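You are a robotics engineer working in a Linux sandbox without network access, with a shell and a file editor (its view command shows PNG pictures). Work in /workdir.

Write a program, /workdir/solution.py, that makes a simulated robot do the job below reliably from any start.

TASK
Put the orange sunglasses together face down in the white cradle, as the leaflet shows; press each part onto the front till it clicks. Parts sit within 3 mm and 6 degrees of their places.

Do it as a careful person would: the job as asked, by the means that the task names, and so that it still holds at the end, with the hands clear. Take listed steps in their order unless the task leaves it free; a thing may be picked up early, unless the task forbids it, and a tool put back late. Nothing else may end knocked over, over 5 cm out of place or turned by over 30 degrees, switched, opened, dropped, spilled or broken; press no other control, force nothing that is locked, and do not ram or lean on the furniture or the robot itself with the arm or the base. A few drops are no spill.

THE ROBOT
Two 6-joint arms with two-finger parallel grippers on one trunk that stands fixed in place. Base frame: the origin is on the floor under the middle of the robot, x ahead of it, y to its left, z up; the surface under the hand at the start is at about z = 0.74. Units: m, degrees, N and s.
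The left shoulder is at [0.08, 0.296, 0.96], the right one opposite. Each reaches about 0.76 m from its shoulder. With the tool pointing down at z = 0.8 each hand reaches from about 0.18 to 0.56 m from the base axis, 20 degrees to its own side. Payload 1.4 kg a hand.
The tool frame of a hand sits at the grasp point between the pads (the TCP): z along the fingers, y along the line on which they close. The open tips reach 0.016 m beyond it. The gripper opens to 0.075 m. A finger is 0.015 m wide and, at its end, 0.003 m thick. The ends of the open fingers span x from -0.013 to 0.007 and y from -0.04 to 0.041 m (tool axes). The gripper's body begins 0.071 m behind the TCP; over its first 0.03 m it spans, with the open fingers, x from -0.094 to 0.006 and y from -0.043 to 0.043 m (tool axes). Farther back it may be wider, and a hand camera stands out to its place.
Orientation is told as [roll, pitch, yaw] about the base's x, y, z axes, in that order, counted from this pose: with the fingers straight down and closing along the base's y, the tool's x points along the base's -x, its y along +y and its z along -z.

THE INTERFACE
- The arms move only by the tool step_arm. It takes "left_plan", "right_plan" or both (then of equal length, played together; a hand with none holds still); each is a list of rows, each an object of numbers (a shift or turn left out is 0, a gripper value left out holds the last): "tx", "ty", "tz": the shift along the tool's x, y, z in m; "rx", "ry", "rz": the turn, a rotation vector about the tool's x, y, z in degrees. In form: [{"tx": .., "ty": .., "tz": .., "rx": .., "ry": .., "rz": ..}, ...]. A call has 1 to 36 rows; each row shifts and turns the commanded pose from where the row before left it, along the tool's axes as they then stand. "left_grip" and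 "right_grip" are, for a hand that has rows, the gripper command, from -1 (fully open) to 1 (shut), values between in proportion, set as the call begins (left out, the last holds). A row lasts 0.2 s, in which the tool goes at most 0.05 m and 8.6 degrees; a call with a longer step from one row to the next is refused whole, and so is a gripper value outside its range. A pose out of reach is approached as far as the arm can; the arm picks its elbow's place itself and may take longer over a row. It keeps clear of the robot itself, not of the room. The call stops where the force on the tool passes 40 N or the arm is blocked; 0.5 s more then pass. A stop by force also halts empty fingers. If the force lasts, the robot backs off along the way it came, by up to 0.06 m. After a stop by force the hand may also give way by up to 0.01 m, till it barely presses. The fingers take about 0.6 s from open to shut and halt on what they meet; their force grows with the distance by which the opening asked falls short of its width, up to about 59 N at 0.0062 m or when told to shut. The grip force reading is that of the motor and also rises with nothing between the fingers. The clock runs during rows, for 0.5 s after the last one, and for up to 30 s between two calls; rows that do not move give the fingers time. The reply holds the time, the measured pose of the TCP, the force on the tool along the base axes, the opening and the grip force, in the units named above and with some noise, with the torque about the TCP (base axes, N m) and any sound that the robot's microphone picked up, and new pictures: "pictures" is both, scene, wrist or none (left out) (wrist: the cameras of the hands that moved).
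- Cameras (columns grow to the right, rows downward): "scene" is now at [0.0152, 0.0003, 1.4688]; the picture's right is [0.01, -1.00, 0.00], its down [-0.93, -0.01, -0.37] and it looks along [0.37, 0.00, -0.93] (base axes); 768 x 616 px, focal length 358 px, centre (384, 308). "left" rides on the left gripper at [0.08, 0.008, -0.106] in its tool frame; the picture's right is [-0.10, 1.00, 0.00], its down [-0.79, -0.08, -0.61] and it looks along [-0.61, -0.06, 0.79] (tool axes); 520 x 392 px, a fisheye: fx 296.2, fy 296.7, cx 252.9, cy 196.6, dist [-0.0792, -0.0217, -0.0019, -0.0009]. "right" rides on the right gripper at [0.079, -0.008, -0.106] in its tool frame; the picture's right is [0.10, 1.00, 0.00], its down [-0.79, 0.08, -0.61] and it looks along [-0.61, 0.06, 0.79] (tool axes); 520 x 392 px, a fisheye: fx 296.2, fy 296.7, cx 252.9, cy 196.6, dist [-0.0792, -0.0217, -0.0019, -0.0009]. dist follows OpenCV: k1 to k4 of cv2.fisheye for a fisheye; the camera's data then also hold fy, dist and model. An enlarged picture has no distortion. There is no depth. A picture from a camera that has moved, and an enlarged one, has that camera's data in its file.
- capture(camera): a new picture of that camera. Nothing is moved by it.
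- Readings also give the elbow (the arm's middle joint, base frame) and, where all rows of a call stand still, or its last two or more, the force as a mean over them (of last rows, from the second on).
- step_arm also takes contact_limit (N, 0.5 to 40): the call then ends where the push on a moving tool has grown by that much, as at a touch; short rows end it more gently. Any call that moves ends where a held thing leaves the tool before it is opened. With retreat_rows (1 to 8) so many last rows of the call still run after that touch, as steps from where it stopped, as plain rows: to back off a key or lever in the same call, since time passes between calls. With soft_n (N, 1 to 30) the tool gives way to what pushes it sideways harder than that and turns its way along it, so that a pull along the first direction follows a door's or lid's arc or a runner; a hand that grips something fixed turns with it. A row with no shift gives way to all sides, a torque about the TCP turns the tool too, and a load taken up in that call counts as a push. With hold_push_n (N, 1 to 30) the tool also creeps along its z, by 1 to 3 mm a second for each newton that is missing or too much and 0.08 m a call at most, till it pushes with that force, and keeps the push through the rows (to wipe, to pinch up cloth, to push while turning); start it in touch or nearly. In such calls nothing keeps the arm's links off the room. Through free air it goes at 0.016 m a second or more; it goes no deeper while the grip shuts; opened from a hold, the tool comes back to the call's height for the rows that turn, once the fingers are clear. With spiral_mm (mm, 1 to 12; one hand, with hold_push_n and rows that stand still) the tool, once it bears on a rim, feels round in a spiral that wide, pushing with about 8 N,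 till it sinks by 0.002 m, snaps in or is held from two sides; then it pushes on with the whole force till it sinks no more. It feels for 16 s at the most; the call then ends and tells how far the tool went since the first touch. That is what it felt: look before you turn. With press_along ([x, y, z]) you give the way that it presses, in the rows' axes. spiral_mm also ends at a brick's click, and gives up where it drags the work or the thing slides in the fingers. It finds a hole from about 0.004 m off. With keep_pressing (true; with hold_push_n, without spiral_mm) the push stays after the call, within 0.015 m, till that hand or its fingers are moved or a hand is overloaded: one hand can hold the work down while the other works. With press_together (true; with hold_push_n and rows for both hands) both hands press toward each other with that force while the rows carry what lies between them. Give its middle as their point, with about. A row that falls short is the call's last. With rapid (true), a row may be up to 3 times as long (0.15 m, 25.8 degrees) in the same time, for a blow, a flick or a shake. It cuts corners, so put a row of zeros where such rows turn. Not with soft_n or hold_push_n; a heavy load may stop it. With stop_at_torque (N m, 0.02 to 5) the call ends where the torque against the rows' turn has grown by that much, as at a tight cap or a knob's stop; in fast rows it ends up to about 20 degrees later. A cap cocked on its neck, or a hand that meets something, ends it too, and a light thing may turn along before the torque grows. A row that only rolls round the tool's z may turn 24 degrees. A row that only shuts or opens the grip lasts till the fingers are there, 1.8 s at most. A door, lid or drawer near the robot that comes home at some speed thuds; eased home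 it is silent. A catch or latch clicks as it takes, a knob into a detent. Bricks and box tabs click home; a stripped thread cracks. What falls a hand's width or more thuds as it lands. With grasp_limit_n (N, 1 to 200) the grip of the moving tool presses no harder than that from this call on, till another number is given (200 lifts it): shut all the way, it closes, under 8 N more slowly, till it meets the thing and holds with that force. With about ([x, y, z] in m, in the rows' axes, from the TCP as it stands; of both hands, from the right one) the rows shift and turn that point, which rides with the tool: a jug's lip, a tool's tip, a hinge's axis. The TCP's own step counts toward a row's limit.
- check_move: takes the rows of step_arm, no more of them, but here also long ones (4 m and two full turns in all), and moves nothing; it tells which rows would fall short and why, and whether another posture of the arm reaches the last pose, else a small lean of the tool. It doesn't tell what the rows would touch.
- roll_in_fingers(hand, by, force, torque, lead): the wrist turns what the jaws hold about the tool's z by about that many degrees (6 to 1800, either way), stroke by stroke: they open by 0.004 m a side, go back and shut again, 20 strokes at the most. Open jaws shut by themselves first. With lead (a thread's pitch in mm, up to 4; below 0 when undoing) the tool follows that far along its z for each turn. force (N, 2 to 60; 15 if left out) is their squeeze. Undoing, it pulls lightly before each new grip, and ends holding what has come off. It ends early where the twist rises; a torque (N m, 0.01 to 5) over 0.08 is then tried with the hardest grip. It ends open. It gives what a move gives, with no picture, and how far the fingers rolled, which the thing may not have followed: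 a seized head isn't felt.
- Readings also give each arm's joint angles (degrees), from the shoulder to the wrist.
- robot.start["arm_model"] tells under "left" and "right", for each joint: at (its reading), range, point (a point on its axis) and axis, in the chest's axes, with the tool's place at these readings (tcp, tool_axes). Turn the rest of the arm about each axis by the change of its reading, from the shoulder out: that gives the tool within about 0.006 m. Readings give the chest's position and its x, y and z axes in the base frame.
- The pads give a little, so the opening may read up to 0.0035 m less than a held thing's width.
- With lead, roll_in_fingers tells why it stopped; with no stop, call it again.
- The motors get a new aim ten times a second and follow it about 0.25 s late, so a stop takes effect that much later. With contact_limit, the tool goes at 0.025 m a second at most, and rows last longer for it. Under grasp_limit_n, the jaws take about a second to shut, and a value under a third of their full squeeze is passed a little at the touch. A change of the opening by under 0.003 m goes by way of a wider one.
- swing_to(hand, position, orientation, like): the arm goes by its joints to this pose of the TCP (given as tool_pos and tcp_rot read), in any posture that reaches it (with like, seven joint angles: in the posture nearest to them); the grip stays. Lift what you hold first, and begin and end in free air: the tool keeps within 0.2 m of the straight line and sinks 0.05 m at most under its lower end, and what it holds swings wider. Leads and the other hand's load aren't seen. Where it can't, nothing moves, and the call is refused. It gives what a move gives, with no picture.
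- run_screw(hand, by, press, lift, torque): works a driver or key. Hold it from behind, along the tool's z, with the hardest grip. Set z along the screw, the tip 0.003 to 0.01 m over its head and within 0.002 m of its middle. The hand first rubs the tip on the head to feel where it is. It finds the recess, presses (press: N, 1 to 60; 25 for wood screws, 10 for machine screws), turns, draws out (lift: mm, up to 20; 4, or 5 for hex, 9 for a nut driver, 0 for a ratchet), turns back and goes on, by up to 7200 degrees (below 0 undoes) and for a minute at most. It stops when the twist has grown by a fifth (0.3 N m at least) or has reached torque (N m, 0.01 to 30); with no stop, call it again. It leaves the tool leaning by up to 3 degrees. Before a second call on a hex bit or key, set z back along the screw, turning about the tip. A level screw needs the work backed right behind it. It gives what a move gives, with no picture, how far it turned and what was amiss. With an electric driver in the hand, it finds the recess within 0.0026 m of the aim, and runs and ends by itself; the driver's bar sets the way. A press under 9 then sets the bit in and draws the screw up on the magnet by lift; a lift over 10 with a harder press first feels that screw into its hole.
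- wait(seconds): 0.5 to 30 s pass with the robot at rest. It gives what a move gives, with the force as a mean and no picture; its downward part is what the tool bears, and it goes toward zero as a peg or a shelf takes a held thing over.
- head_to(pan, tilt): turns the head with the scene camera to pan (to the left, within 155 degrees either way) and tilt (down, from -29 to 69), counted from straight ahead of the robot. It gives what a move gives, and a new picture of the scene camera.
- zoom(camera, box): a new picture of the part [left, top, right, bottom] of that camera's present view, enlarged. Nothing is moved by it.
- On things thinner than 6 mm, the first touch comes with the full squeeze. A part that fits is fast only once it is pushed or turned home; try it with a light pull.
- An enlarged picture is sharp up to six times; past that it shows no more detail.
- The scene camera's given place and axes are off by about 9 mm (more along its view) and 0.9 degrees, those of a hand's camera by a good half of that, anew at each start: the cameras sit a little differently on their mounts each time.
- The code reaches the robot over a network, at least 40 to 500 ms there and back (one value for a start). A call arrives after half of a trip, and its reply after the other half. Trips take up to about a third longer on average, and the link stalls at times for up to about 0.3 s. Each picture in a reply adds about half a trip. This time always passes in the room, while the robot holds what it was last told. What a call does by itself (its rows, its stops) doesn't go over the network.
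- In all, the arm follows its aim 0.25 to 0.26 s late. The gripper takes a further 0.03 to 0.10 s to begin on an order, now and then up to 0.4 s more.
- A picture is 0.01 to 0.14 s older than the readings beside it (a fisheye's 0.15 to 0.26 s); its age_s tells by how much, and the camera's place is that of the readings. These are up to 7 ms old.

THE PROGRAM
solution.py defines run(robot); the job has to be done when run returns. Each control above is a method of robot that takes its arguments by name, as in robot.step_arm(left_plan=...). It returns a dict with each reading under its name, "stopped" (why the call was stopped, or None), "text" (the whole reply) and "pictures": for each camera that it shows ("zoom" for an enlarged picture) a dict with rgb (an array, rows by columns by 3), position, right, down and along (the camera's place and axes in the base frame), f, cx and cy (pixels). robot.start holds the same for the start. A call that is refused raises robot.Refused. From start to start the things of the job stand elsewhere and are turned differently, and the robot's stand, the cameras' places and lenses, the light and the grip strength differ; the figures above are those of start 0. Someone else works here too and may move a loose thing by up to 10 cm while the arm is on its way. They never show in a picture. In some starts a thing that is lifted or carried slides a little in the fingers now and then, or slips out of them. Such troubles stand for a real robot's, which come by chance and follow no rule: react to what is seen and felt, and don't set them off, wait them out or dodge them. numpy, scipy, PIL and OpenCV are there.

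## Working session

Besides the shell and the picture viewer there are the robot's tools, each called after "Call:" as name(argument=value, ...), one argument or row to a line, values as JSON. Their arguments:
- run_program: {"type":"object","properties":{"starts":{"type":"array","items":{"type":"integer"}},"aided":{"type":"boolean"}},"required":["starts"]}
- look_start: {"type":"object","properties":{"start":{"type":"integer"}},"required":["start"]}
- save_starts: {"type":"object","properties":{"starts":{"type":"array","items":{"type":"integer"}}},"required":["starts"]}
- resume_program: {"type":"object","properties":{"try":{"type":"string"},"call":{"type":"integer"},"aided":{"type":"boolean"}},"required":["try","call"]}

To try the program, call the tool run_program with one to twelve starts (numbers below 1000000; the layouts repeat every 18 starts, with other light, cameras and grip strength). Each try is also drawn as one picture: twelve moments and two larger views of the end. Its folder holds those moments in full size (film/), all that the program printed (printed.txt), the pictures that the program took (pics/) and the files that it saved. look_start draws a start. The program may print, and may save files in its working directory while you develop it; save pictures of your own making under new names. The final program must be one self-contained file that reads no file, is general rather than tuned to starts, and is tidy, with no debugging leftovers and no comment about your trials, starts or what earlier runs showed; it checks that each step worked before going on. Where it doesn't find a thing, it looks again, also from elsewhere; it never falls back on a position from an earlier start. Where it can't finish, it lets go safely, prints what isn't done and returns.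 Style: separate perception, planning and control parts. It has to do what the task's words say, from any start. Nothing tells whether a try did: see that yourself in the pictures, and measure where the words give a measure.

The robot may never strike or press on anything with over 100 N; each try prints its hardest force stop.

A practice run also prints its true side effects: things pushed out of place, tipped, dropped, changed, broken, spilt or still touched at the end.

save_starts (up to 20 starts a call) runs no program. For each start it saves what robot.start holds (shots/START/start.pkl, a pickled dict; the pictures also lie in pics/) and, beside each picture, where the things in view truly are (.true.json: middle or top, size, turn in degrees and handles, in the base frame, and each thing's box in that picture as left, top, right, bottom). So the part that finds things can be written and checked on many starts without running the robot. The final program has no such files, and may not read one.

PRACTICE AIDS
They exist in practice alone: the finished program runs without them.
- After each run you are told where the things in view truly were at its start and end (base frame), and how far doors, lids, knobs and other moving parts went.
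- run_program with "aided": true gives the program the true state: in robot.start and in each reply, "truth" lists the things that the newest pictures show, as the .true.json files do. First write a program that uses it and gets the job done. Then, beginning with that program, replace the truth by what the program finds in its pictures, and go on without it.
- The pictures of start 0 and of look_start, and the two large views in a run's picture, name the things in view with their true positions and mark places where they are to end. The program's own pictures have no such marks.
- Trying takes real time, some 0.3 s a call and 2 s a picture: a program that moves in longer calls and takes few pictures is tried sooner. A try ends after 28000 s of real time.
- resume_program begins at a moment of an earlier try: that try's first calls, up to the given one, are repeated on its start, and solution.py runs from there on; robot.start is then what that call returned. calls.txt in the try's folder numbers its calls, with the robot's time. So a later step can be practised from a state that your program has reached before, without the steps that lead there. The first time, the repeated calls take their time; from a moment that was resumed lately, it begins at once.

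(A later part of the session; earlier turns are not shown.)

```bash
cd /workdir && cat src/20_track.py src/30_scene.py
```

```text
# ======================================================================================
# Perception: pictures, and fitting a shape to them
# ======================================================================================

GREY = 130.0  # pictures are balanced so that the table has this level in each colour


def creaminess(red, green, blue):
    warmth = cv2.GaussianBlur((red - blue) / (red + blue + 10), (0, 0), 1.3)
    return 8 * np.minimum(warmth, 0.1) - 2.5 * np.maximum(warmth - 0.2, 0)


TONES = {  # each is high on a thing of that colour and low around it
    "orange": lambda r, g, b: np.maximum((r - b) / (r + b + 20), 0),
    "green": lambda r, g, b: 1.5 * np.maximum((g - r) / (g + r + 20), -0.05),
    "black": lambda r, g, b: -0.5 * np.log(r + g + b + 25),
    "white": lambda r, g, b: 0.8 * np.log(g + 2 * b + 40),
    "cream": creaminess,
}
EDGE_WEIGHT = 0.3  # neighbouring edge points err together, so each counts for less than one
SWELL = 0.00015


class View:
    """A picture with its camera's data."""

    def __init__(self, picture, balance=1.0):
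        self.rgb = np.float32(picture["rgb"] * np.asarray(balance))
        self.size = self.rgb.shape[1::-1]
        axes = np.array([picture["right"], picture["down"], picture["along"]]).T
        self.camera = pose(Rotation.from_matrix(axes).as_matrix(), picture["position"])
        self.focal = picture["f"]
        self.scale = np.array([picture["f"], picture.get("fy", picture["f"])])
        self.fisheye = picture.get("dist") if picture.get("model") == "fisheye" else None
        self.centre = np.array([picture["cx"], picture["cy"]]) - (0.5 if self.fisheye is None else 0.78)
        self._tones = {}

    def tone(self, name):
        if name not in self._tones:
            smooth = cv2.GaussianBlur(self.rgb, (0, 0), 0.7)
            self._tones[name] = TONES[name](*cv2.split(smooth)).astype(np.float32)
        return self._tones[name]

    def project(self, points):
        """Pixels of points that are given in the camera's frame."""
        if self.fisheye is None:
            return self.centre + self.scale * points[..., :2] / np.maximum(points[..., 2:], 0.005)
        radius = np.linalg.norm(points[..., :2], axis=-1, keepdims=True)
        angle = np.minimum(np.arctan2(radius, points[..., 2:]), 1.3)
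        bent = angle * np.polyval(np.r_[self.fisheye[::-1], 1], angle ** 2)
        return self.centre + self.scale * points[..., :2] * bent / np.maximum(radius, 1e-9)

    def project_edges(self, points, normals):
        """Pixels of contour points, and the directions across the contour there."""
        pixels = self.project(points)
        along = unit(self.project(points + 1e-4 * np.cross(normals, unit(points))) - pixels)
        across = along[:, ::-1] * [1, -1]
        outward = self.project(points + 1e-4 * normals) - pixels
        return pixels, across * np.sign(np.sum(across * outward, 1))[:, None]

    def ray(self, pixel):
        """The direction, in the camera's frame, in which a pixel looks."""
        flat = (np.asarray(pixel, float) - self.centre) / self.scale
        if self.fisheye is None:
            return unit(np.r_[flat, 1.0])
        angles = np.linspace(0, 1.3, 131)
        bent = angles * np.polyval(np.r_[self.fisheye[::-1], 1], angles ** 2)
        angle = np.interp(np.linalg.norm(flat), bent, angles)
        return np.r_[unit(flat) * np.sin(angle), np.cos(angle)]

    def on_plane(self, pixels, height):
        """Where the rays through pixels meet a level plane, in the base frame."""
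        rays = np.array([self.ray(pixel) for pixel in np.reshape(pixels, (-1, 2))]) @ self.camera[:3, :3].T
        return self.camera[:3, 3] + rays * (height - self.camera[2, 3]) / np.minimum(rays[:, 2:], -0.05)

    def box_around(self, points, margin, least):
        """A square part of the picture that holds points of the camera's frame."""
        pixels = np.clip(self.project(points), 0, self.size)
        low, high = pixels.min(0), pixels.max(0)
        half = max((high - low).max() / 2 + margin * self.focal / np.linalg.norm(points.mean(0)), least / 2)
        half = min(half, min(self.size) / 2)
        middle = np.clip((low + high) / 2, half, np.array(self.size) - half)
        return [float(value) for value in np.r_[middle - half, middle + half]]

    def balance(self):
        """The gains that would turn the table in this picture grey."""
        grid = np.stack(np.meshgrid(np.linspace(0.3, 0.55, 25), np.linspace(-0.3, 0.3, 60), TABLE_Z), -1)
        pixels = self.project(apply(inverse(self.camera), grid.reshape(-1, 3)))
        colours = self.lookup(cv2.blur(self.rgb, (3, 3)), pixels[self.contains(pixels, 20)])
        light = colours.sum(1)
        plain = colours[np.abs(light / np.median(light) - 1) < 0.15]
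        return GREY * 3 / np.median(light) / np.median(plain / plain.mean(1, keepdims=True), 0)

    def contains(self, pixels, margin=0):
        return np.all((pixels >= margin) & (pixels <= np.array(self.size) - 1 - margin), axis=-1)

    def lookup(self, image, pixels):
        column, row = np.clip(np.round(pixels), 0, np.array(self.size) - 1).astype(int).T
        return image[row, column]


def widened(mask, pixels):
    return cv2.dilate(mask, cv2.getStructuringElement(cv2.MORPH_ELLIPSE, (2 * int(pixels) + 1,) * 2))


def profiles(image, pixels, across, reach):
    """The image along short lines that cross a contour from within."""
    steps = np.arange(-reach, reach + 1, dtype=np.float32)[None, :, None]
    total = 0
    for side in (-1.2, 0.0, 1.2):
        grid = ((pixels + side * across[:, ::-1] * [1, -1])[:, None] + steps * across[:, None]).astype(np.float32)
        total = total + cv2.remap(image, grid, None, cv2.INTER_LINEAR, borderMode=cv2.BORDER_REPLICATE)
    return total / 3


def find_edges(view, tone, pixels, across, reach):
    """How far outward of each contour point the picture's edge lies, and how strong it is."""
    line = profiles(view.tone(tone), pixels, across, reach + 2)
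    drop = line[:, :-2] - line[:, 2:]
    steps = np.arange(-reach, reach + 1)
    peaks = np.where((drop[:, 1:-1] >= drop[:, :-2]) & (drop[:, 1:-1] >= drop[:, 2:]), drop[:, 1:-1], 0)
    best = np.argmax(peaks * np.exp(-0.5 * (steps / reach) ** 2), 1)
    strength = np.maximum(peaks[np.arange(len(best)), best], 0)
    offset = steps[best].astype(float)
    colours = profiles(view.rgb, pixels + across * offset[:, None], across, 3)
    contrast = colours[:, :2].mean(1) - colours[:, -2:].mean(1)
    slope = np.maximum(np.einsum("nsc,nc->ns", colours[:, :-1] - colours[:, 1:], contrast), 0) ** 2
    offset += slope @ np.arange(-2.5, 3) / np.maximum(slope.sum(1), 1e-6)
    return offset, strength


class Fit:
    """A shape's pose in a camera's frame, with how well the pictures bear it out."""

    def __init__(self, place, support=0.0, count=0, information=np.zeros((6, 6))):
        self.place, self.support, self.count, self.information = place, support, count, information


def match_contour(shape, view, place, hidden, reach, swell):
    """Edge offsets (pixels), their weights, and their derivatives by the shape's motion and swelling."""
    chosen = shape.contour(view, place, hidden)
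    if len(chosen) == 0:
        return np.zeros(0), np.zeros(0), np.zeros((0, 7))
    points, normals = shape.contour_points(place, chosen)
    points = points + swell * normals
    pixels, across = view.project_edges(points, normals)
    offset, strength = find_edges(view, shape.tone, pixels, across, reach)
    gain = np.sum((view.project(points + 1e-4 * normals) - pixels) * across, 1) / 1e-4
    local = normals @ place[:3, :3]
    slopes = np.c_[local, np.cross(shape.points[chosen], local), np.ones(len(chosen))] * gain[:, None]
    return offset, np.clip(strength / 0.12, 0, 1) * (strength > 0.025), slopes


def refine(sights, place, prior, slack, reaches=(8, 5, 3, 3, 2)):
    """Moves a thing till its contour lies on the edges in pictures that were taken from one spot.

    Each sight is a shape, a view and a mask of what is hidden in it. The pose is drawn toward
    prior within slack: three lengths and three angles (radians) in the thing's frame. Blur and
    glare make things look a little fatter or leaner, so each sight may also swell.
    """
    pull = np.diag(np.r_[slack, [SWELL] * len(sights)] ** -2.0)
    swells = np.zeros(len(sights))
    for reach in reaches:
        matches = [match_contour(shape, view, place, hidden, reach, swell)
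                   for (shape, view, hidden), swell in zip(sights, swells)]
        offset, trust, slopes = (np.concatenate(column) for column in zip(*matches))
        owners = np.repeat(np.eye(len(sights)), [len(match[0]) for match in matches], 0)
        slopes = np.c_[slopes[:, :6], slopes[:, 6:] * owners]
        drift, step = np.r_[to_twist(inverse(place) @ prior), -swells], np.zeros(len(pull))
        for width in (reach, reach / 2, reach / 3, reach / 4):
            weight = EDGE_WEIGHT * trust / (1 + ((offset - slopes @ step) / width) ** 2) ** 2 / max(1, reach / 3)
            information = slopes.T @ (slopes * weight[:, None])
            step = np.linalg.solve(information + pull, slopes.T @ (weight * offset) + pull @ drift)
        place = place @ from_twist(step[:6])
        swells = np.clip(swells + step[6:], -3 * SWELL, 3 * SWELL)
    agreeing = (np.abs(offset - slopes @ step) < 1.3) & (trust > 0)
    fit = Fit(place, agreeing.sum() / max(len(offset), 1), int(agreeing.sum()), information[:6, :6])
    note(None, fit, swells)
    return fit


def turned_about_middle(shape, yaw):
    return shift(*shape.middle) @ turn("z", yaw) @ shift(*-shape.middle)


def search(shape, view, place, span, yaws=(0,), hidden=None, keep=1):
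    """The best poses when the shape slides over the picture by up to span pixels and turns."""
    shrink = max(1.0, span / 30)
    tone = view.tone(shape.tone)
    tone = cv2.resize(cv2.GaussianBlur(tone, (0, 0), 0.6 * shrink), None, fx=1 / shrink, fy=1 / shrink,
                      interpolation=cv2.INTER_AREA)
    slope = np.dstack(np.gradient(tone)[::-1])
    slope /= np.linalg.norm(slope, axis=2, keepdims=True) + 0.04
    cells = int(np.ceil(span / shrink))
    slope = np.pad(slope, ((cells + 1, cells + 1), (cells + 1, cells + 1), (0, 0)))
    found = []
    for yaw in yaws:
        turned = place @ turned_about_middle(shape, yaw)
        chosen = shape.contour(view, turned, hidden)
        chosen = chosen[::max(1, len(chosen) // 120)]
        if len(chosen) < 8:
            continue
        pixels, across = view.project_edges(*shape.contour_points(turned, chosen))
        corners = np.round((pixels + 0.5) / shrink + 0.5).astype(int)
        score = -sum(slope[row:row + 2 * cells + 1, column:column + 2 * cells + 1] @ normal
                     for (column, row), normal in zip(corners, across.astype(np.float32))) / len(chosen)
        moved = (np.array(np.unravel_index(np.argmax(score), score.shape))[::-1] - cells) * shrink
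        middle = apply(turned, shape.middle)
        swing = np.cross(unit(middle), view.ray(view.project(middle) + moved))
        found.append((score.max(), from_twist(np.r_[0, 0, 0, swing]) @ turned))
    return [candidate for _, candidate in sorted(found, key=lambda item: -item[0])[:keep]]


def acquire(sights, place, span, yaws, slack, keep=3, level=False):
    """The best fit within span (metres) of a pose, at any of these turns about its z.

    A level thing is sought in the pose's own plane, another at the pose's distance.
    """
    shape, view, hidden = sights[0]
    middle = apply(place, shape.middle)
    fits = []
    for candidate in search(shape, view, place, span * view.focal / np.linalg.norm(middle), yaws, hidden, keep):
        moved = apply(candidate, shape.middle)
        if level:
            moved *= (middle @ place[:3, 2]) / (moved @ place[:3, 2])
        turned = place @ turn("z", yaw_of(inverse(place) @ candidate) * (len(yaws) > 1))
        prior = shift(*moved) @ pose(turned[:3, :3]) @ shift(*-shape.middle)
        fits.append(refine(sights, prior, prior, slack, (16, 12, 8, 5, 3, 3, 2)))
    return max(fits, key=lambda fit: fit.support * fit.count, default=Fit(place))

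# ======================================================================================
# Perception: finding the things with the scene camera
# ======================================================================================

WORK_AREA = np.array([[0.08, -0.62], [0.85, 0.58]])
HEAD_POSES = [(0, 57), (22, 55), (-22, 55), (0, 45), (0, 67)]  # pan and tilt
CELL = 0.004


def colour_masks(view):
    """Masks of each tone, from strict to lenient."""
    red, green, blue = cv2.split(cv2.GaussianBlur(view.rgb, (0, 0), 0.6) / np.float32(GREY))
    light = (red + green + blue) / 3
    around = cv2.medianBlur(np.clip(light * 100, 1, 255).astype(np.uint8), 61) / 100
    warmth = (red - blue) / (red + blue + 0.1)
    greenness = (green - red) / (green + red + 0.1)
    smooth = cv2.GaussianBlur(light, (0, 0), 1.2)
    flat = np.hypot(*np.gradient(smooth)) < 0.02 * around
    plain = np.maximum(np.abs(cv2.blur(warmth, (5, 5))), np.abs(cv2.blur(greenness, (5, 5)))) < 0.06
    return {"bare": flat & plain & (np.abs(smooth - around) < 0.12 * around) & (around > 0.55),
            "orange": [warmth > level for level in (0.5, 0.35, 0.2, 0.1)],
            "green": [greenness > level for level in (0.25, 0.12)],
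            "black": [(light < level * around) & (greenness < 0.12) & (warmth < 0.2) for level in (0.45, 0.65)],
            "white": [(light > level * around) & (warmth < 0.15) for level in (1.2, 1.12, 1.06)],
            "cream": [(light > level * around) & (warmth < 0.15) for level in (1.2, 1.12, 1.06)],
            "paper": [(light > 0.9) & (warmth < 0.15) & (cv2.GaussianBlur(warmth, (0, 0), 1.5) > level)
                      for level in (0.025, 0.015, 0.035)]}


def hulls(mask, least_area):
    outlines = cv2.findContours(mask.astype(np.uint8), cv2.RETR_EXTERNAL, cv2.CHAIN_APPROX_SIMPLE)[0]
    found = [cv2.convexHull(outline) for outline in outlines]
    return sorted((hull for hull in found if cv2.contourArea(hull) >= least_area), key=cv2.contourArea)[::-1]


def extent(points):
    """The middle, the length and width, and the heading of the least rectangle round points."""
    middle, size, heading = cv2.minAreaRect(np.float32(points[:, :2] / MM))
    return np.array(middle) * MM, np.sort(size)[::-1] * MM, heading + 90 * (size[1] > size[0])


def in_work_area(point):
    return bool(np.all((point[:2] > WORK_AREA[0]) & (point[:2] < WORK_AREA[1])))


def find_leaflet(view, masks):
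    """The pose of the leaflet's foot, with y pointing behind it, and its outline in the picture."""
    for mask in masks["paper"]:
        for hull in hulls(cv2.morphologyEx(mask.astype(np.uint8), cv2.MORPH_OPEN, np.ones((5, 5))), 4000):
            corners = view.on_plane(cv2.approxPolyDP(hull, 0.03 * cv2.arcLength(hull, True), True), TABLE_Z)
            near = corners[np.argsort(corners[:, 0])[:2]]
            left, right = near[np.argsort(-near[:, 1])]
            if abs(np.linalg.norm(right - left) - LEAFLET_WIDTH) < 0.04 and in_work_area((left + right) / 2):
                heading = np.degrees(np.arctan2(*(right - left)[1::-1]))
                return shift(*(left + right) / 2) @ turn("z", heading), hull
    return None, None


def size_seen(view, kind, place, height):
    """The length and width of a thing's outline when that is cast on a level plane."""
    pixels = view.project(apply(inverse(view.camera) @ place, kind.shape.points[::4]))
    return extent(view.on_plane(cv2.convexHull(np.float32(pixels)), height))[1]


def candidates(view, masks, kind, height):
    """Level poses at which a blob has about this kind's colour and size, the likeliest first."""
    middle_z = height + kind.shape.middle[2]
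    rated = []
    for mask in masks[kind.shape.tone]:
        for hull in hulls(mask, 8):
            middle, size, heading = extent(view.on_plane(hull, middle_z))
            place = shift(*middle, middle_z) @ turn("z", heading) @ shift(*-kind.shape.middle)
            if in_work_area(middle):
                misfit = [np.abs(np.log((size + 0.012) / (size_seen(view, kind, option, middle_z) + 0.01)))
                          for option in (place, place @ turned_about_middle(kind.shape, 90))]
                rated.append((np.min(misfit @ np.array([1.5, 1.0])), place))
    return [place for misfit, place in sorted(rated, key=lambda item: item[0]) if misfit < 0.9]


def middle_of(kind, place):
    return apply(place, kind.shape.middle)


class Scene:
    """What the head's camera sees of the table."""

    def __init__(self, robot):
        self.robot = robot
        self.view = self.balance = self.masks = self.leaflet = self.leaflet_outline = None

    def look(self, pan, tilt):
        picture = self.robot.head_to(pan=pan, tilt=tilt)["pictures"]["scene"]
        self.balance = View(picture).balance()
        self.view = View(picture, self.balance)
        self.masks = colour_masks(self.view)
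        leaflet, self.leaflet_outline = find_leaflet(self.view, self.masks)
        self.leaflet = self.leaflet if leaflet is None else leaflet

    def printed(self, point):
        """Whether what seems to be at a point is a picture on the leaflet."""
        if self.leaflet_outline is None:
            return False
        pixel = self.view.project(apply(inverse(self.view.camera), point))
        _, behind, above = apply(inverse(self.leaflet), point)
        return (cv2.pointPolygonTest(self.leaflet_outline, tuple(map(float, pixel)), False) > 0
                and behind > above * LEAFLET_DEPTH / 2 / LEAFLET_HEIGHT - 0.01)

    def shows(self, kind, place):
        """Whether the picture has a kind's colour where such a thing is thought to be."""
        pixels = self.view.project(apply(inverse(self.view.camera) @ place, kind.shape.points))
        return self.view.lookup(widened(np.uint8(self.masks[kind.shape.tone][-1]), 3), pixels).mean() > 0.8

    def chart(self, height):
        """A grid of points at a height, and for each whether bare table is seen in its direction."""
        grid = np.stack(np.meshgrid(np.arange(0.1, 0.75, CELL), np.arange(-0.5, 0.5, CELL), height), -1)[:, :, 0]
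        pixels = self.view.project(apply(inverse(self.view.camera), grid.reshape(-1, 3)))
        bare = self.view.lookup(self.masks["bare"], pixels) & self.view.contains(pixels, 4)
        return grid, np.uint8(bare).reshape(grid.shape[:2])

    def free_spots(self, radius, count=10):
        """Points on the table, well spread, with nothing but bare table within a radius."""
        grid, bare = self.chart(TABLE_Z)
        room = CELL * cv2.distanceTransform(np.pad(bare, 1), cv2.DIST_L2, 5)[1:-1, 1:-1]
        spots = []
        for point in sorted(grid[room > radius], key=lambda point: np.hypot(point[0] - 0.36, 0.5 * point[1])):
            if len(spots) < count and all(np.linalg.norm(point - spot) > 0.06 for spot in spots):
                spots.append(point)
        return spots

    def clutter(self, kind, place):
        """Points on the tops of the low things that stand round a part."""
        grid, bare = self.chart(CRADLE.rests[0])
        points = grid[widened(bare, 2) == 0]
        points = points[np.linalg.norm(points - place[:3, 3], axis=1) < 0.16]
        to_camera = inverse(self.view.camera)
        itself = widened(kind.shape.draw(self.view, to_camera @ place), 9)
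        return points[self.view.lookup(itself, self.view.project(apply(to_camera, points))) == 0]

    def enlarge(self, points, margin):
        box = self.view.box_around(apply(inverse(self.view.camera), points), margin, 104)
        return View(self.robot.zoom(camera="scene", box=box)["pictures"]["zoom"], self.balance)

    def at_height(self, kind, place, height):
        """Where a thing that was seen at a pose would be if it rested at another height."""
        sight = middle_of(kind, place) - self.view.camera[:3, 3]
        return shift(*sight * (height - place[2, 3]) / sight[2]) @ place

    def confirm(self, kind, guess):
        """The pose of a thing near a guess, by an enlarged picture, or None."""
        view = self.enlarge(apply(guess, kind.shape.points), 0.03)
        fit = acquire([(kind.shape, view, None)], inverse(view.camera) @ guess, 0.025,
                      np.arange(0, kind.period, 7.5), (0.03, 0.03, 0.02, 0.015, 0.015, 0.3))
        if fit.support < 0.6:
            return None
        seen = view.camera @ fit.place
        height = min(kind.rests, key=lambda rest: abs(rest - seen[2, 3]) + 0.008 * (rest != kind.rests[0]))
        middle = view.on_plane(view.project(middle_of(kind, fit.place)), height + kind.shape.middle[2])[0]
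        return shift(*middle) @ turn("z", yaw_of(seen)) @ shift(*-kind.shape.middle)

    def find(self, kind, count=1, ignore=lambda point: False):
        """The poses of up to so many things of a kind."""
        found, tried = [], []
        for guess in candidates(self.view, self.masks, kind, kind.rests[0]):
            middle = middle_of(kind, guess)
            if len(found) == count or len(tried) >= count + 4:
                break
            if self.printed(middle) or ignore(middle) or any(np.linalg.norm(middle - at) < 0.02 for at in tried):
                continue
            tried.append(middle)
            place = self.confirm(kind, guess)
            if place is not None and all(np.linalg.norm(place[:3, 3] - at[:3, 3]) > 0.02 for at in found):
                found.append(place)
        return found
```

```bash
cd /workdir && cat src/40_chain.py dev/hook.py dev/brief.py dev/fits.py dev/crop.py dev/ed.py
```

```text
# ======================================================================================
# Planning: the arm's kinematics
# ======================================================================================

JOINTS = [0, 1, 3, 4, 5, 6]  # the third of the seven readings is a dummy
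JOINT_MARGIN, LEAST_ELBOW_BEND, EASY_ELBOW_BEND = 3.0, 22.0, 58.0
FARTHEST = 0.76


class Chain:
    """Forward and inverse kinematics of one arm, for many postures at a time.

    Its errors are what the hand camera has shown so far: an offset of each joint (radians)
    and a level shift between the arm and the scene camera (metres).
    """

    def __init__(self, start, side):
        model = start["arm_model"][side]
        chest = pose(np.array(start["chest axes"]).T, start["chest position"])
        self.zero = np.array(model["at"])[JOINTS]
        self.limits = np.array(model["range"])[JOINTS].T + [[JOINT_MARGIN], [-JOINT_MARGIN]]
        self.limits[0, 2] = LEAST_ELBOW_BEND
        self.points = apply(chest, np.array(model["point"])[JOINTS])
        self.axes = unit(np.array(model["axis"])[JOINTS] @ chest[:3, :3].T)
        tool = chest @ pose(np.array(model["tool_axes"]).T, model["tcp"])
        self.tool = pose(Rotation.from_matrix(tool[:3, :3]).as_matrix(), tool[:3, 3])
        self.errors = np.zeros(8)
        self.doubt = np.diag(np.r_[np.radians([1, 1, 1.5, 3, 3, 3]), 0.015, 0.015] ** 2)

    def forward(self, angles, as_read=False):
        """Tool poses, and their twists per radian of each joint, for rows of joint angles."""
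        angles = np.atleast_2d(angles)
        errors = self.errors * (not as_read)
        link = np.tile(shift(*errors[6:]), (len(angles), 1, 1))
        axes, points = [], []
        for axis, point, change in zip(self.axes, self.points, (np.radians(angles - self.zero) + errors[:6]).T):
            axes.append(link[:, :3, :3] @ axis)
            points.append(link[:, :3, :3] @ point + link[:, :3, 3])
            joint = np.tile(np.eye(4), (len(angles), 1, 1))
            joint[:, :3, :3] = Rotation.from_rotvec(change[:, None] * axis).as_matrix()
            joint[:, :3, 3] = point - joint[:, :3, :3] @ point
            link = link @ joint
        tools = link @ self.tool
        axes, points = np.stack(axes, 1), np.stack(points, 1)
        jacobians = np.concatenate([np.cross(axes, tools[:, None, :3, 3] - points), axes], 2)
        return tools, jacobians.transpose(0, 2, 1)

    def solve(self, goals):
        """Joint angles for tool poses, and whether each pose is reached."""
        goals = np.reshape(goals, (-1, 4, 4))
        outward = goals[:, :2, 3] - self.points[0, :2]
        bearing = np.degrees(np.arctan2(outward[:, 1], outward[:, 0]))
        heading = np.degrees(np.arctan2(-goals[:, 0, 1], goals[:, 1, 1]))
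        angles = np.tile([0.0, 35, 95, 45, 90, 0], (len(goals), 1))
        angles[:, [0, 5]] = np.c_[bearing, wrap(bearing - heading)] * self.axes[0, 2]
        angles, reached = np.clip(angles, *self.limits), np.zeros(len(goals), bool)
        active = np.flatnonzero(np.linalg.norm(outward, axis=1) < FARTHEST)
        for _ in range(30):
            if len(active) == 0:
                break
            tools, jacobians = self.forward(angles[active])
            turns = Rotation.from_matrix(goals[active, :3, :3] @ tools[:, :3, :3].transpose(0, 2, 1)).as_rotvec()
            errors = np.c_[goals[active, :3, 3] - tools[:, :3, 3], turns]
            transposed = jacobians.transpose(0, 2, 1)
            steps = np.linalg.solve(transposed @ jacobians + 2e-5 * np.eye(6), transposed @ errors[..., None])
            steps = np.degrees(steps[..., 0])
            steps *= np.minimum(1, 20 / (np.abs(steps).max(1, keepdims=True) + 1e-9))
            angles[active] = np.clip(angles[active] + steps, *self.limits)
            reached[active] = np.abs(errors).max(1) < 3e-4
            active = active[~reached[active]]
        return angles, reached

    def correction(self, angles):
        """What turns the tool's pose as read into its true pose, near this posture."""
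        return self.forward(angles)[0][0] @ inverse(self.forward(angles, as_read=True)[0][0])

    def learn(self, angles, seen, known, spread):
        """Updates the errors from a thing seen at one pose that is known, within spread, at another."""
        (tool,), (jacobian,) = self.forward(angles)
        jacobian[:3] += np.cross(jacobian[3:].T, seen[:3, 3] - tool[:3, 3]).T
        slopes = np.c_[jacobian, np.eye(6)[:, :2]]
        miss = np.r_[known[:3, 3] - seen[:3, 3], rotation_vector(known @ inverse(seen))]
        expected = slopes @ self.doubt @ slopes.T + spread
        expected += np.diag(np.maximum(miss ** 2 / 4 - np.diag(expected), 0) * 20)  # disbelieves outliers
        gain = self.doubt @ slopes.T @ np.linalg.inv(expected)
        self.errors = self.errors + gain @ miss
        self.doubt = self.doubt - gain @ slopes @ self.doubt + np.diag([0.003] * 6 + [0.001] * 2) ** 2

# ---------------------------------------------------------------- development only
import pickle as _pk, time as _tm, traceback as _tb
from PIL import Image as _Im
_FITS=[];_N=[0];_T0=[0]
def tw(M): return np.round(to_twist(M)*[1e3,1e3,1e3,57.3,57.3,57.3],1)
def pw(M): return f"({M[0,3]*1e3:.1f},{M[1,3]*1e3:.1f},{M[2,3]*1e3:.1f} yaw {yaw_of(M):.1f} tilt {tilt_of(M):.1f})"
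class _Proxy:
    def __init__(s,r): s._r=r;s.start=r.start;s.Refused=r.Refused;s.truth=r.start.get('truth');s.log=open('trace.txt','w')
    def __getattr__(s,n):
        f=getattr(s._r,n)
        def g(**k):
            r=f(**k);_N[0]+=1
            for c,p in (r.get('pictures') or {}).items(): p['tag']=f'p{_T0[0]}';_T0[0]+=1
            if r.get('truth'): s.truth=r['truth']
            if n not in('zoom','capture','head_to','check_move'):
                sd='left' if 'left_plan' in k else 'right'
                extra=[l for l in r['text'].split('\n') if not l.startswith(('left_','right_','time_s','chest','head','truth','left joints','right joints'))]
                print(_N[0],n,sd,{a:(len(b) if a.endswith('plan') else np.round(b,2).tolist()) for a,b in k.items()},'t',r['time_s'],r.get(sd+'_tool_pos'),r.get(sd+'_ft_force'),r.get(sd+'_opening'),r.get(sd+'_grip_force'),r['stopped'],extra,file=s.log,flush=True)
            return r
        return g
_vi=View.__init__
def _vinit(s,p,*a): _vi(s,p,*a);s.gain=a[0] if a else 1.0;s.tag=p.get('tag','000')
View.__init__=_vinit
_refine=refine;_acquire=acquire;_depth=[0]
def _record(sights,fit,prior,slack):
    ims=[]
    for v in {id(x[1]):x[1] for x in sights}.values():
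        im=np.clip(v.rgb,0,255).astype(np.uint8).copy()
        for sh,vv,h in sights:
            if vv is v:
                px,_=v.project_edges(*sh.contour_points(fit.place,sh.contour(v,fit.place,h)))
                for u in px: cv2.circle(im,tuple(np.round(u*8).astype(int)),6,(0,255,255),-1,cv2.LINE_AA,3)
        cv2.putText(im,f'{len(_FITS)} {v.tag} {fit.support:.2f} {fit.count} {np.round(getattr(fit,"swells",np.zeros(1))*1e3,2)}',(4,24),0,.8,(255,255,0),2);ims.append(im)
    w=sum(i.shape[1] for i in ims);out=np.zeros((max(i.shape[0] for i in ims),w,3),np.uint8);x=0
    for i in ims: out[:i.shape[0],x:x+i.shape[1]]=i;x+=i.shape[1]
    _Im.fromarray(out).save(f'fit_{len(_FITS):03d}.jpg',quality=88)
    _FITS.append(dict(tags=[x[1].tag for x in sights],tones=[x[0].tone for x in sights],gain=[x[1].gain for x in sights],place=fit.place,prior=prior,slack=slack,swells=getattr(fit,"swells",None),support=fit.support,count=fit.count,hidden=[None if x[2] is None else np.packbits(x[2]>0) for x in sights]))
def refine(sights,place,prior,slack,*a,**k):
    f=_refine(sights,place,prior,slack,*a,**k)
    if not _depth[0]:_record(sights,f,prior,slack)
    return f
def acquire(sights,place,span,yaws,slack,*a,**k):
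    _depth[0]+=1
    try: f=_acquire(sights,place,span,yaws,slack,*a,**k)
    finally:_depth[0]-=1
    _record(sights,f,place,slack);return f
_run=run
def run(robot):
    try: _run(_Proxy(robot))
    except Exception: print(_tb.format_exc());_b.print(_tb.format_exc()[-200:])
    finally: _pk.dump(_FITS,open('fits.pkl','wb'))
    if robot.start.get('truth'):
        for t in robot.head_to(pan=0,tilt=57)['truth']:
            if t['name'] in('frame front','sun lens','nose pad','brow bar','temple arm'): print('END',t['name'],t['centre'],t['yaw'],t['tilt'])
import builtins as _b
_LOG=[]
def print(*a,file=None,**k):
    if not _LOG:_LOG.append(open("log.txt","w"))
    _b.print(*a,file=file or _LOG[0],flush=True)
def note(*a):
    if a[0] is None: a[1].swells=a[2];return
    print(f'[{_N[0]} f{len(_FITS)-1} p{_T0[0]-1}]',*a)
import sys,re,glob
for run in sys.argv[1:]:
  for d in sorted(glob.glob(f'/workdir/runs/{run}*')):
    print('\n#####',d.split('/')[-1],end='');n=0
    for l in open(d+'/log.txt').read().splitlines():
        m=re.match(r'\[(\d+) f(\d+) p(\d+)\] (\S+) ?(.*)',l)
        if not m: print('\n  ',l[:150],end='');continue
        c,f,p,t,r=m.groups();br=re.findall(r'\[([^\]]*)\]',r)
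        if t=='look': n+=1;last=br[0].split();continue
        if n: print(f'{n}x({",".join(last[:3])})',end=' ');n=0
        if t=='==': print(f'\n [{c} f{f}]',re.sub(r'lean |heading |cost |False| tilt.*','',r),end=': ')
        elif t=='load': print(f'L({",".join(br[-1].split()[:3])})' if float(r.split()[1])>=1 or first else '',end=' ');first=False
        elif t=='seen': first=True;print('s',end='')
        elif t=='gauged': print('G'+r,end=' ')
        elif t=='sounded': print('S'+r,end=' ')
        elif t=='down': print('D'+r.split()[0]+'!'*int(re.search(r'clicks (\d)',r).group(1)),end=' ')
        elif t in('press','finger'): print(t[0].upper()+str(round(float(br[0].split(',')[2])))+'!'*int(r.split()[-1]),end=' ')
        elif t=='front': print('front',br[0].split()[:2],end=' ')
        elif t=='TROUBLE': print(f'** [{c} f{f}]',r[:60],end=' ')
        elif t in('temples','note','check'): print(t,r[:120],end=' ')
print()
import sys,glob
from PIL import Image
d=glob.glob(f'/workdir/runs/{sys.argv[1]}*')[0];h=int(sys.argv[2]);W=1560
ims=[Image.open(f'{d}/fit_{int(a):03d}.jpg' if a.isdigit() else sorted(glob.glob(f'{d}/pics/*.png'),key=lambda f:int(f.split('/')[-1].split('_')[0]))[3:][int(a[1:])]).convert('RGB') for a in sys.argv[3:]]
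ims=[i.resize((i.width*h//i.height,h),Image.LANCZOS) for i in ims]
x=y=0;pos=[]
for i in ims:
    if x+i.width>W:x=0;y+=h
    pos.append((x,y));x+=i.width
o=Image.new('RGB',(max(p[0]+i.width for p,i in zip(pos,ims)),y+h))
for p,i in zip(pos,ims):o.paste(i,p)
o.save('/workdir/pics/t1.png')
# crop.py RUN size fit... : enlarged crops round the held temple's lower end
exec(open('/workdir/dev/lib.py').read())
run=sys.argv[1];F=fits(run);P=pics(run);R=int(sys.argv[2]);ims=[]
for i in map(int,sys.argv[3:]):
    f=F[i];v=load(P[int(f['tags'][0][1:])],f['gain'][0]);up=500/(2*R)
    up=int(round(up));im=overlay(v,TEMPLE.shape,f['place'],mask_of(f,0,v),None,up=up)
    c=((v.project(apply(f['place'],[0,0,0]))+.5)*up).astype(int)
    ims.append(np.pad(im,((300,300),(300,300),(0,0)))[c[1]+300-250:c[1]+300+250,c[0]+300-150:c[0]+300+150])
Image.fromarray(np.hstack(ims)).save('/workdir/pics/t1.png')
def sub(f,a,b,n=1):
    f=f if '/' in f else [g for g in __import__('glob').glob('/workdir/src/*.py') if f in g][0]
    s=open(f).read();assert s.count(a)>=1,(f,a[:80]);open(f,'w').write(s.replace(a,b) if n==0 else s.replace(a,b,n))
def block(f,start,end,new):
    """replaces from the text start up to (not including) the text end"""
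    f=f if '/' in f else [g for g in __import__('glob').glob('/workdir/src/*.py') if f in g][0]
    s=open(f).read();i=s.index(start);j=len(s) if end is None else s.index(end,i+1);open(f,'w').write(s[:i]+new+s[j:])
```

```bash
cd /workdir && python3 dev/brief.py 025 && cat dev/show.sh && cat dev/lib.py && ls runs/025_start40 | grep -v fit_ | head -30
```

```text
##### 025_start24
 [31 f16] front left 10 0 9 : sssL(-0.1,1.8,2.8)  3x(0.6,1.2,7.) 1x(0.4,0.8,2.) G0.0 4x(0.5,0.3,4.7) D2.3 1x(0.1,-0.2,2.)  2x(-0.1,0.5,5.5) D2.5 1x(-0.3,-0.,1.9)  4x(-0.2,0.8,5.2) D2.8 1x(-0.2,0.6,2.)  2x(-0.3,-0.5,4.8) D2.4 1x(-0.1,-0.7,1.9)  2x(0.,-0.3,8.6) 1x(0.3,0.6,2.1) G-0.1 6x(-0.1,0.4,5.3) D2.1 1x(-0.3,0.1,1.8)  6x(1.4,-0.4,4.1) D2.2 1x(1.3,-0.5,1.9)  6x(-0.4,-0.1,5.2) D1.9 1x(0.3,-0.1,1.8)  4x(0.4,2.1,5.7) D2.4 1x(0.2,1.6,1.9)  4x(0.1,-1.2,4.8) D2.3 1x(-0.2,-2.1,1.8) ** [168 f137] the front doesn't go in 
 [181 f139] front left 10 0 9 : sssL(-0.1,-0.1,2.9)  3x(-0.3,0.8,6.3) 1x(-0.4,0.4,2.1) G-0.1 2x(0.2,0.9,4.7) D2.4 1x(0.1,0.6,2.1)  3x(-0.2,-0.1,4.6) D2.2 1x(-0.2,-0.,1.9)  2x(-0.4,1.2,6.3) D2.4 1x(-0.7,0.6,2.)  5x(-0.4,-0.8,3.5) D2.3 1x(-0.5,-1.2,2.)  1x(0.3,-0.2,10.1) 1x(-0.1,-1.2,2.) G-0.0 2x(0.1,0.7,5.9) D2.4 1x(-0.1,0.3,1.9)  4x(0.6,1.,3.5) D2.2 1x(0.5,0.8,2.1)  3x(-0.8,0.5,5.5) D2.4 1x(-1.1,-0.1,1.9)  3x(-0.5,2.,4.4) D2.6 1x(-0.6,1.6,2.)  6x(-0.1,-0.9,6.6) D2.4 1x(-0.2,-1.2,1.9) ** [299 f242] the front doesn't go in 
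 [312 f244] front left 10 0 19 : sssL(-0.,0.6,-0.1)  4x(0.7,-0.1,6.1) 1x(0.3,-0.3,2.) G-0.0 5x(-0.7,0.1,4.4) D2.1 1x(-0.9,-0.3,1.3)  2x(-0.3,0.5,6.9) D0.2 1x(-0.,0.2,-0.6) front ['-0.', '-0.1'] 
 [361 f284] right lens left 0 -90 0 : sssL(-0.5,-0.3,-0.1)  4x(0.2,0.1,4.1) D0.8 F6! 
 [393 f306] left lens left 0 90 0 : sssssL(-0.4,-0.,0.3)  5x(-0.4,-0.2,3.9) D1.2 F6! 
 [431 f334] nose pad right 20 0 26 (363.2,-6.4,740.0 yaw -30.0: ssS-3.5 sssL(0.1,0.6,1.2) 
 [457 f340] nose pad left 0 0 0 : ssS1.5 sssL(-0.2,-0.,0.3)  3x(3.,-0.6,10.7) 1x(2.7,-1.6,4.) G1.8 3x(-0.3,-0.2,8.1) D1.7 1x(-0.5,-0.4,1.1) P10! 
 [500 f380] brow bar left 0 -90 21 (336.0,-32.0,740.0 yaw 60.0: ssssL(-0.2,-0.,-0.) 
 [519 f385] brow bar left 0 90 0 : sssssL(2.,0.,0.1)  4x(-8.1,-0.5,9.7) 1x(-7.7,-0.9,4.7) G1.1 5x(-0.2,0.5,8.4) D0.3! 
 [565 f434] left temple left 25 0 19 : sssL(0.2,0.7,-1.8)  2x(3.8,1.1,17.8) 1x(3.5,3.4,4.7) G4.3 2x(0.4,-0.4,10.6) D0.4 1x(0.2,-1.8,2.9) P8! 
 [597 f464] right temple right 25 0 20 : ssssL(-0.2,-2.5,-1.4)  3x(3.3,-0.3,15.3) 1x(4.2,-0.6,10.4) G-1.4 6x(-0.5,-0.7,11.3) D0.8 1x(-0.8,-1.2,3.8) P8! 
##### 025_start25
 [32 f15] front left 25 0 18 : sssL(-0.,0.6,1.8)  3x(-0.8,-0.3,7.4) 1x(-0.5,0.,2.1) G-0.1 1x(0.1,0.3,3.) D2.1 1x(-0.,0.4,1.7)  3x(-0.4,0.2,3.6) D2.2 1x(-0.4,0.8,1.7)  5x(0.4,1.4,4.1) D2.0 1x(-0.3,1.2,1.7)  5x(0.8,-0.8,4.) D2.3 1x(0.6,0.6,1.7)  2x(1.6,-0.5,6.6) 1x(2.4,2.3,2.6) G-0.6 2x(-0.2,0.3,3.3) D2.3 1x(-0.3,1.3,1.6)  5x(1.1,-0.3,4.5) D2.0 1x(0.7,1.5,1.2)  3x(-1.4,0.1,3.8) D2.2 1x(-1.5,1.4,1.6)  6x(-0.1,2.3,4.3) D2.0 1x(-0.8,1.6,1.2)  4x(-0.1,-1.1,4.2) D2.3 1x(1.,1.,1.8) ** [160 f128] the front doesn't go in 
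 [172 f129] front left 25 0 19 : sssL(-0.,0.3,1.7)  3x(-0.1,0.5,7.1) 1x(0.2,0.9,2.1) G-0.1 5x(-0.2,0.,3.6) D2.3 1x(-0.2,0.7,1.6)  2x(0.1,0.5,5.5) D2.1 1x(-0.,1.,1.5)  2x(0.3,1.5,4.) D2.0 1x(-0.1,1.2,1.5)  4x(0.5,-1.,5.2) D2.4 1x(0.9,0.7,1.7)  2x(0.7,0.3,9.2) 1x(0.8,3.5,2.2) G-0.2 3x(0.2,0.3,4.3) D2.0 1x(0.2,0.9,1.3)  3x(0.9,0.4,5.2) D1.9 1x(0.6,0.6,1.3)  2x(-0.8,0.2,4.8) D2.0 1x(-1.,1.1,1.5)  3x(-0.3,2.,4.5) D3.4 1x(0.6,3.7,2.5) G-0.5  4x(0.3,-1.3,4.2) D2.4 1x(1.1,0.2,1.8) ** [288 f230] the front doesn't go in 
 [299 f231] front left 25 0 31 : sssL(-0.,-0.,-0.5)  4x(-0.8,-1.4,6.1) 1x(-0.3,-0.7,2.2) G-0.2 1x(-0.1,0.2,5.9) D1.7 1x(-0.4,0.4,1.2)  2x(-0.4,0.6,6.9) D0.8 1x(0.3,1.9,-0.3) front ['0.2', '0.4'] 
 [340 f263] right lens left 25 -90 25 : sssL(0.2,0.,0.8)  6x(0.3,0.,4.9) D2.7 F4! 
 [377 f293] left lens left 0 90 2 : sssL(-0.8,-0.1,-0.4)  7x(-0.5,0.8,4.5) D0.8 F4! 
 [414 f327] nose pad right 35 0 26 : ssS-1.3 ssssL(0.1,2.3,0.5)  2x(3.4,0.1,11.2) 1x(2.,2.,4.6) G1.2 5x(-0.5,-0.4,8.1) D0.8! 
 [456 f368] brow bar left 40 -90 32 : sssL(0.1,0.1,0.5) ** [467 f372] the brow bar slipped out of the fingers 
 [473 f373] brow bar left 40 -90 32 : sssL(1.5,0.,-0.6)  3x(6.8,-1.2,9.5) 1x(8.3,-0.5,4.) G1.8 2x(-0.1,-0.2,8.1) D0.9! 
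 [504 f404] left temple right 55 0 39 : ssssL(0.1,0.4,-0.7)  4x(5.5,-1.5,14.5) 1x(3.8,1.,9.3) G-0.3 5x(0.7,-0.2,12.6) D5.2 1x(-1.1,4.7,8.7)  4x(0.2,0.,12.8) D-1.2 1x(1.,0.8,1.1) P6! 
 [558 f476] right temple right 30 0 21 : ssssL(0.1,-0.5,0.4)  3x(4.3,-1.1,12.7) 1x(3.9,0.4,9.7) G-0.7 3x(0.5,-0.1,10.6) D4.8 1x(0.2,0.5,8.7)  4x(0.6,0.5,10.9) D4.8 1x(0.1,2.1,9.)  2x(-0.2,1.3,11.5) D-0.4 1x(-0.5,-0.2,2.6) P7! 
##### 025_start26
 [30 f15] front left 0 0 0 : sssL(-0.,-0.1,0.3)  3x(-0.2,-0.4,7.2) 1x(-0.3,-0.5,2.) G-0.0 3x(0.5,0.5,5.1) D0.7 1x(0.5,0.7,-0.3) front ['0.5', '0.2'] 
 [64 f42] right lens left 0 -90 0 : ssssL(-0.,-0.1,0.6)  4x(-0.2,0.4,3.) D2.0 F6! 
 [97 f65] left lens left 0 -90 0 : sssL(-0.6,0.1,1.9)  4x(0.5,0.1,4.4) D2.6 F7! 
 [130 f87] nose pad left 5 0 5 : ssS-0.7 sssL(0.1,3.8,1.1)  3x(3.9,0.9,11.7) 1x(3.7,0.1,2.5) G3.3 1x(0.3,0.3,8.) D2.0 1x(0.,-0.4,1.9) P16 P20 P26 F6! 
 [174 f119] brow bar right 10 90 7 : sssL(-0.2,0.,1.)  4x(-8.4,-0.1,11.1) 1x(-8.,0.,4.7) G1.1 6x(0.3,-0.1,8.7) D1.1 1x(0.2,-0.,0.8) P10! 
 [218 f174] left temple right 30 0 21 : sssL(-0.2,1.1,1.2)  5x(4.1,-1.4,16.4) 1x(4.3,0.6,11.) G-2.0 2x(0.1,-0.4,9.7) D1.0 1x(-0.5,0.5,3.6) P6! 
 [253 f216] right temple right 10 0 7 : ssssL(-0.1,1.5,1.2)  3x(4.,0.8,15.3) 1x(5.6,-0.4,11.2) G-2.2 2x(0.3,-0.2,10.2) D0.5 1x(-0.7,-0.8,3.) P6! 
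##### 025_start38
 [32 f15] front left 10 0 7 : sssL(0.,-0.2,0.5)  3x(-0.3,0.8,6.8) 1x(-0.7,0.2,2.) G-0.0 3x(-0.4,0.4,6.) D1.1 1x(-0.3,0.7,0.2) front ['-0.3', '0.2'] 
 [67 f42] right lens left 15 -90 13 : sssL(-0.1,-0.1,1.1)  6x(-0.2,0.1,3.9) D2.3 F4! 
 [102 f72] left lens left 0 -90 3 : sssL(0.9,-0.1,-0.6)  4x(-0.1,0.3,3.) D0.9 F7! 
 [132 f95] nose pad right 15 0 11 : ssS-1.5 ssL(0.,0.6,0.2)  3x(5.,-1.1,9.9) 1x(4.,0.2,5.) G0.8 5x(0.1,0.5,8.7) D0.5! 
 [170 f138] brow bar right 25 90 18 : sssL(-0.7,0.,1.6)  4x(-7.3,-0.1,11.) 1x(-7.8,0.,3.8) G2.0 2x(-0.3,0.,8.4) D0.8! 
 [202 f173] left temple right 35 0 24 : sssL(0.3,-0.6,1.4)  3x(5.3,1.1,10.6) 1x(4.8,2.2,10.3) G-1.3 2x(-0.,0.1,12.7) D-0.3 1x(0.5,-0.5,1.6) P8! 
 [233 f207] right temple right 15 0 10 : ssssL(0.3,0.,-0.2)  4x(4.3,0.7,16.5) 1x(4.9,0.5,10.) G-1.0 3x(0.6,0.1,12.1) D-0.3 1x(-0.4,-1.2,2.3) P10! 
##### 025_start40
 [30 f15] front left 0 0 0 : sssL(-0.,0.2,0.1)  2x(0.1,-0.4,8.2) 1x(-0.3,-1.7,2.1) G-0.1 5x(0.6,0.5,4.4) D1.0 1x(0.3,0.3,-0.1) front ['0.2', '-0.1'] 
 [67 f44] right lens left 0 -90 0 : sssL(-0.,-0.1,-0.3)  5x(-0.1,0.,5.6) D0.9 F6! 
 [98 f70] left lens left 0 -90 0 : sssL(-0.3,-0.1,0.6)  4x(-0.1,0.,4.5) D1.9 F6! 
 [127 f92] nose pad right 30 0 21 : ssS-2.0 ssL(0.1,0.4,0.5)  3x(4.9,0.2,11.1) 1x(3.9,1.2,4.5) G1.3 2x(0.4,-0.5,8.8) D0.6! 
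 [163 f123] brow bar left 0 -90 28 (344.0,-68.0,740.0 yaw 30.0: ssssL(0.5,0.2,0.7) 
 [183 f130] brow bar left 0 -90 0 : ssssL(0.9,-0.1,1.5)  3x(6.8,0.,11.5) 1x(6.2,0.,4.) G1.8 5x(-0.,-0.2,8.8) D2.3 1x(-0.3,-0.1,2.4) P10! 
 [226 f178] left temple left 45 0 35 : sssssL(0.1,-0.2,1.4) L(0.2,-0.2,-2.3) 2x(5.2,0.8,17.8) 1x(6.5,4.4,4.4) G4.6 2x(0.1,0.4,11.9) D4.9 1x(0.9,7.7,8.9) L(0.1,-6.8,-1.2) 2x(3.7,-0.7,13.3) 1x(4.5,1.,5.5) G3.5 5x(-0.5,-0.6,10.5) D5.0 1x(1.,6.3,8.5) L(-0.1,-12.2,0.1) 2x(5.2,-0.7,14.2) 1x(6.4,4.7,6.1) G2.9 1x(0.2,1.1,9.9) D5.2 1x(1.,6.8,8.8) L(-0.1,-17.2,1.5) 2x(4.8,0.2,14.3) 1x(5.9,4.1,6.7) G2.3 1x(-0.3,-0.6,10.9) D5.3 1x(0.7,5.1,8.9) L(-0.1,-21.5,2.9) 3x(4.9,0.2,14.1) 1x(5.2,2.6,7.3) G1.7 1x(-0.1,-0.1,10.7) D5.2 1x(1.,6.6,8.9) L(-0.1,-25.2,3.6) 2x(4.9,-0.1,13.2) 1x(6.6,5.6,7.) G2.0 2x(0.7,0.1,10.8) D5.7 1x(1.,5.1,9.) L(-0.2,-29.7,5.7) 3x(3.6,-1.2,14.1) 1x(4.7,3.9,7.9) G1.1 3x(-1.6,0.2,11.9) D6.1 1x(-1.6,4.6,9.6) G-0.6 L(0.,-32.8,1.4) 2x(5.7,0.7,12.5) 1x(5.8,3.6,9.7) G-0.7 4x(-0.,1.8,12.4) D-1.1 1x(1.2,5.2,-0.8) P5 P5! 
 [377 f405] right temple right 20 0 14 : sssL(-0.,-0.9,0.8)  5x(5.8,0.2,15.4) 1x(7.5,-0.3,0.8) G8.2 3x(6.6,-4.1,13.4) ** [411 f448] the cradle is not to be seen ** [432 f453] no temple is to be seen ** [443 f459] no temple is to be seen ** [455 f466] no temple is to be seen ** [468 f474] the temple is out of reach 
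   Stopped, as the temple is out of reach. Not fitted: right temple.
##### 025_start41
 [30 f15] front left 0 0 0 : sssssL(0.,1.3,1.6)  2x(0.4,-0.2,5.9) 1x(0.8,-1.5,1.9) G0.1 3x(-0.1,-0.3,5.6) D1.8 1x(-0.3,-0.3,1.6)  4x(0.,-0.2,3.6) D2.0 1x(-0.2,-0.4,1.6)  2x(-0.2,1.8,3.6) D2.1 1x(-0.,1.6,1.7)  4x(0.6,-0.3,4.3) D2.2 1x(0.6,-0.4,1.9)  2x(0.6,0.7,7.3) 1x(0.2,-0.5,2.1) G-0.1 3x(0.4,0.6,5.1) D2.7 1x(-0.4,-0.5,2.)  3x(1.1,0.5,4.6) D2.2 1x(0.7,-0.2,1.7)  3x(-0.7,0.9,3.7) D2.0 1x(-1.2,0.3,1.6)  4x(-0.1,2.2,5.) D2.1 1x(-0.3,1.8,1.8)  2x(0.4,-1.9,6.2) D2.2 1x(0.6,-2.2,1.9) ** [149 f116] the front doesn't go in 
 [161 f117] front left 0 0 0 : sssssL(-0.,1.2,0.2)  3x(1.4,-0.,5.3) 1x(1.3,-0.1,2.1) G-0.1 6x(-0.,0.7,5.4) D0.9 1x(-0.5,0.1,-0.) front ['-0.5', '-0.3'] 
 [206 f152] right lens left 0 -90 0 : sssssL(1.4,0.1,2.9)  7x(0.1,0.3,4.5) D4.0 F5! 
 [246 f188] left lens left 0 -90 0 : ssssL(0.9,0.1,-0.1)  4x(0.6,-0.3,6.1) D1.0 F4! 
 [282 f211] nose pad left 0 180 18 (330.4,24.8,740.0 yaw 120.0: ssS2.3 ssL(0.,-0.8,0.3) 
 [301 f216] nose pad left 0 0 0 : ssS1.5 ** [311 f219] the nose pad is not where it was 
 [317 f220] nose pad left 0 0 0 : ssS1.6 ** [326 f223] the nose pad is not where it was 
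 [332 f224] nose pad left 0 0 10 : ssS1.5 ** [340 f227] the nose pad is not where it was 
 [346 f228] nose pad left 0 0 20 : ssS1.4 ** [353 f231] the nose pad is not where it was 
 [359 f232] nose pad left 0 180 18 (326.4,-63.2,740.0 yaw 120.0: ssS0.5 sssL(0.1,-1.1,-0.9) 
 [381 f238] nose pad left 0 180 18 (326.4,-63.2,740.0 yaw 120.0: ssS2.0 ssL(0.,-2.5,0.5) 
 [401 f243] nose pad left 0 180 18 (326.4,-63.2,740.0 yaw 120.0: ssS2.1 sssL(0.1,-0.6,-0.6) 
 [424 f249] nose pad left 0 180 18 (326.4,-63.2,740.0 yaw 120.0: ssS2.1 sssL(-0.,-1.8,2.4) 
 [446 f255] nose pad left 0 180 18 (326.4,-63.2,740.0 yaw 120.0: ssS2.4 ** [454 f258] the nose pad is not where it was 
   Stopped, as the nose pad is not where it was. Not fitted: nose pad, brow bar, left temple, right temple.
#!/bin/bash
# show.sh RUN_start pattern
sed -e 's/  */ /g; s/\[ /[/g; s/ \]/]/g' /workdir/runs/$1/log.txt | grep -E "${2:-.}" | cut -c1-${3:-170}
import sys,pickle,json,glob,os
for f in sorted(glob.glob('/workdir/src/[0-8]*.py')): exec(compile(open(f).read(),f,'exec'))
from PIL import Image
sys.path.insert(0,'/workdir/dev');from sheet import sheet
def flat(c,yaw): return shift(*c)@turn('z',yaw)
def load(path,gain=1.0):
    j=json.load(open(path[:-4]+'.json'));j['rgb']=np.array(Image.open(path).convert('RGB'));return View(j,gain)
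def overlay(view,shape,place,hidden=None,im=None,col=(0,255,255),up=1):
    if im is None: im=cv2.resize(np.clip(view.rgb,0,255).astype(np.uint8),None,fx=up,fy=up,interpolation=cv2.INTER_CUBIC)
    ch=shape.contour(view,place,hidden);px,_=view.project_edges(*shape.contour_points(place,ch))
    for u in (px+.5)*up-.5: cv2.circle(im,tuple(np.round(u*8).astype(int)),5,col,-1,cv2.LINE_AA,3)
    return im
def truth(s): return json.load(open(glob.glob(f'/workdir/shots/{s}/pics/*scene.true.json')[0]))['things']
def start(s): return pickle.load(open(f'/workdir/shots/{s}/start.pkl','rb'))
def tw(M): return np.round(to_twist(M)*[1e3,1e3,1e3,57.3,57.3,57.3],1)
def pics(run):
    d=glob.glob(f'/workdir/runs/{run}*')[0]
    return sorted(glob.glob(f'{d}/pics/*.png'),key=lambda f:int(f.split('/')[-1].split('_')[0]))[3:]
def fits(run): return pickle.load(open(glob.glob(f'/workdir/runs/{run}*')[0]+'/fits.pkl','rb'))
def mask_of(f,i,v): return None if f['hidden'][i] is None else np.unpackbits(f['hidden'][i])[:v.size[0]*v.size[1]].reshape(v.size[::-1])
def note(*a):
    if a[0] is None: a[1].swells=a[2]
calls.txt
film
film.png
fits.pkl
log.txt
pics
printed.txt
solution.py
trace.txt
```

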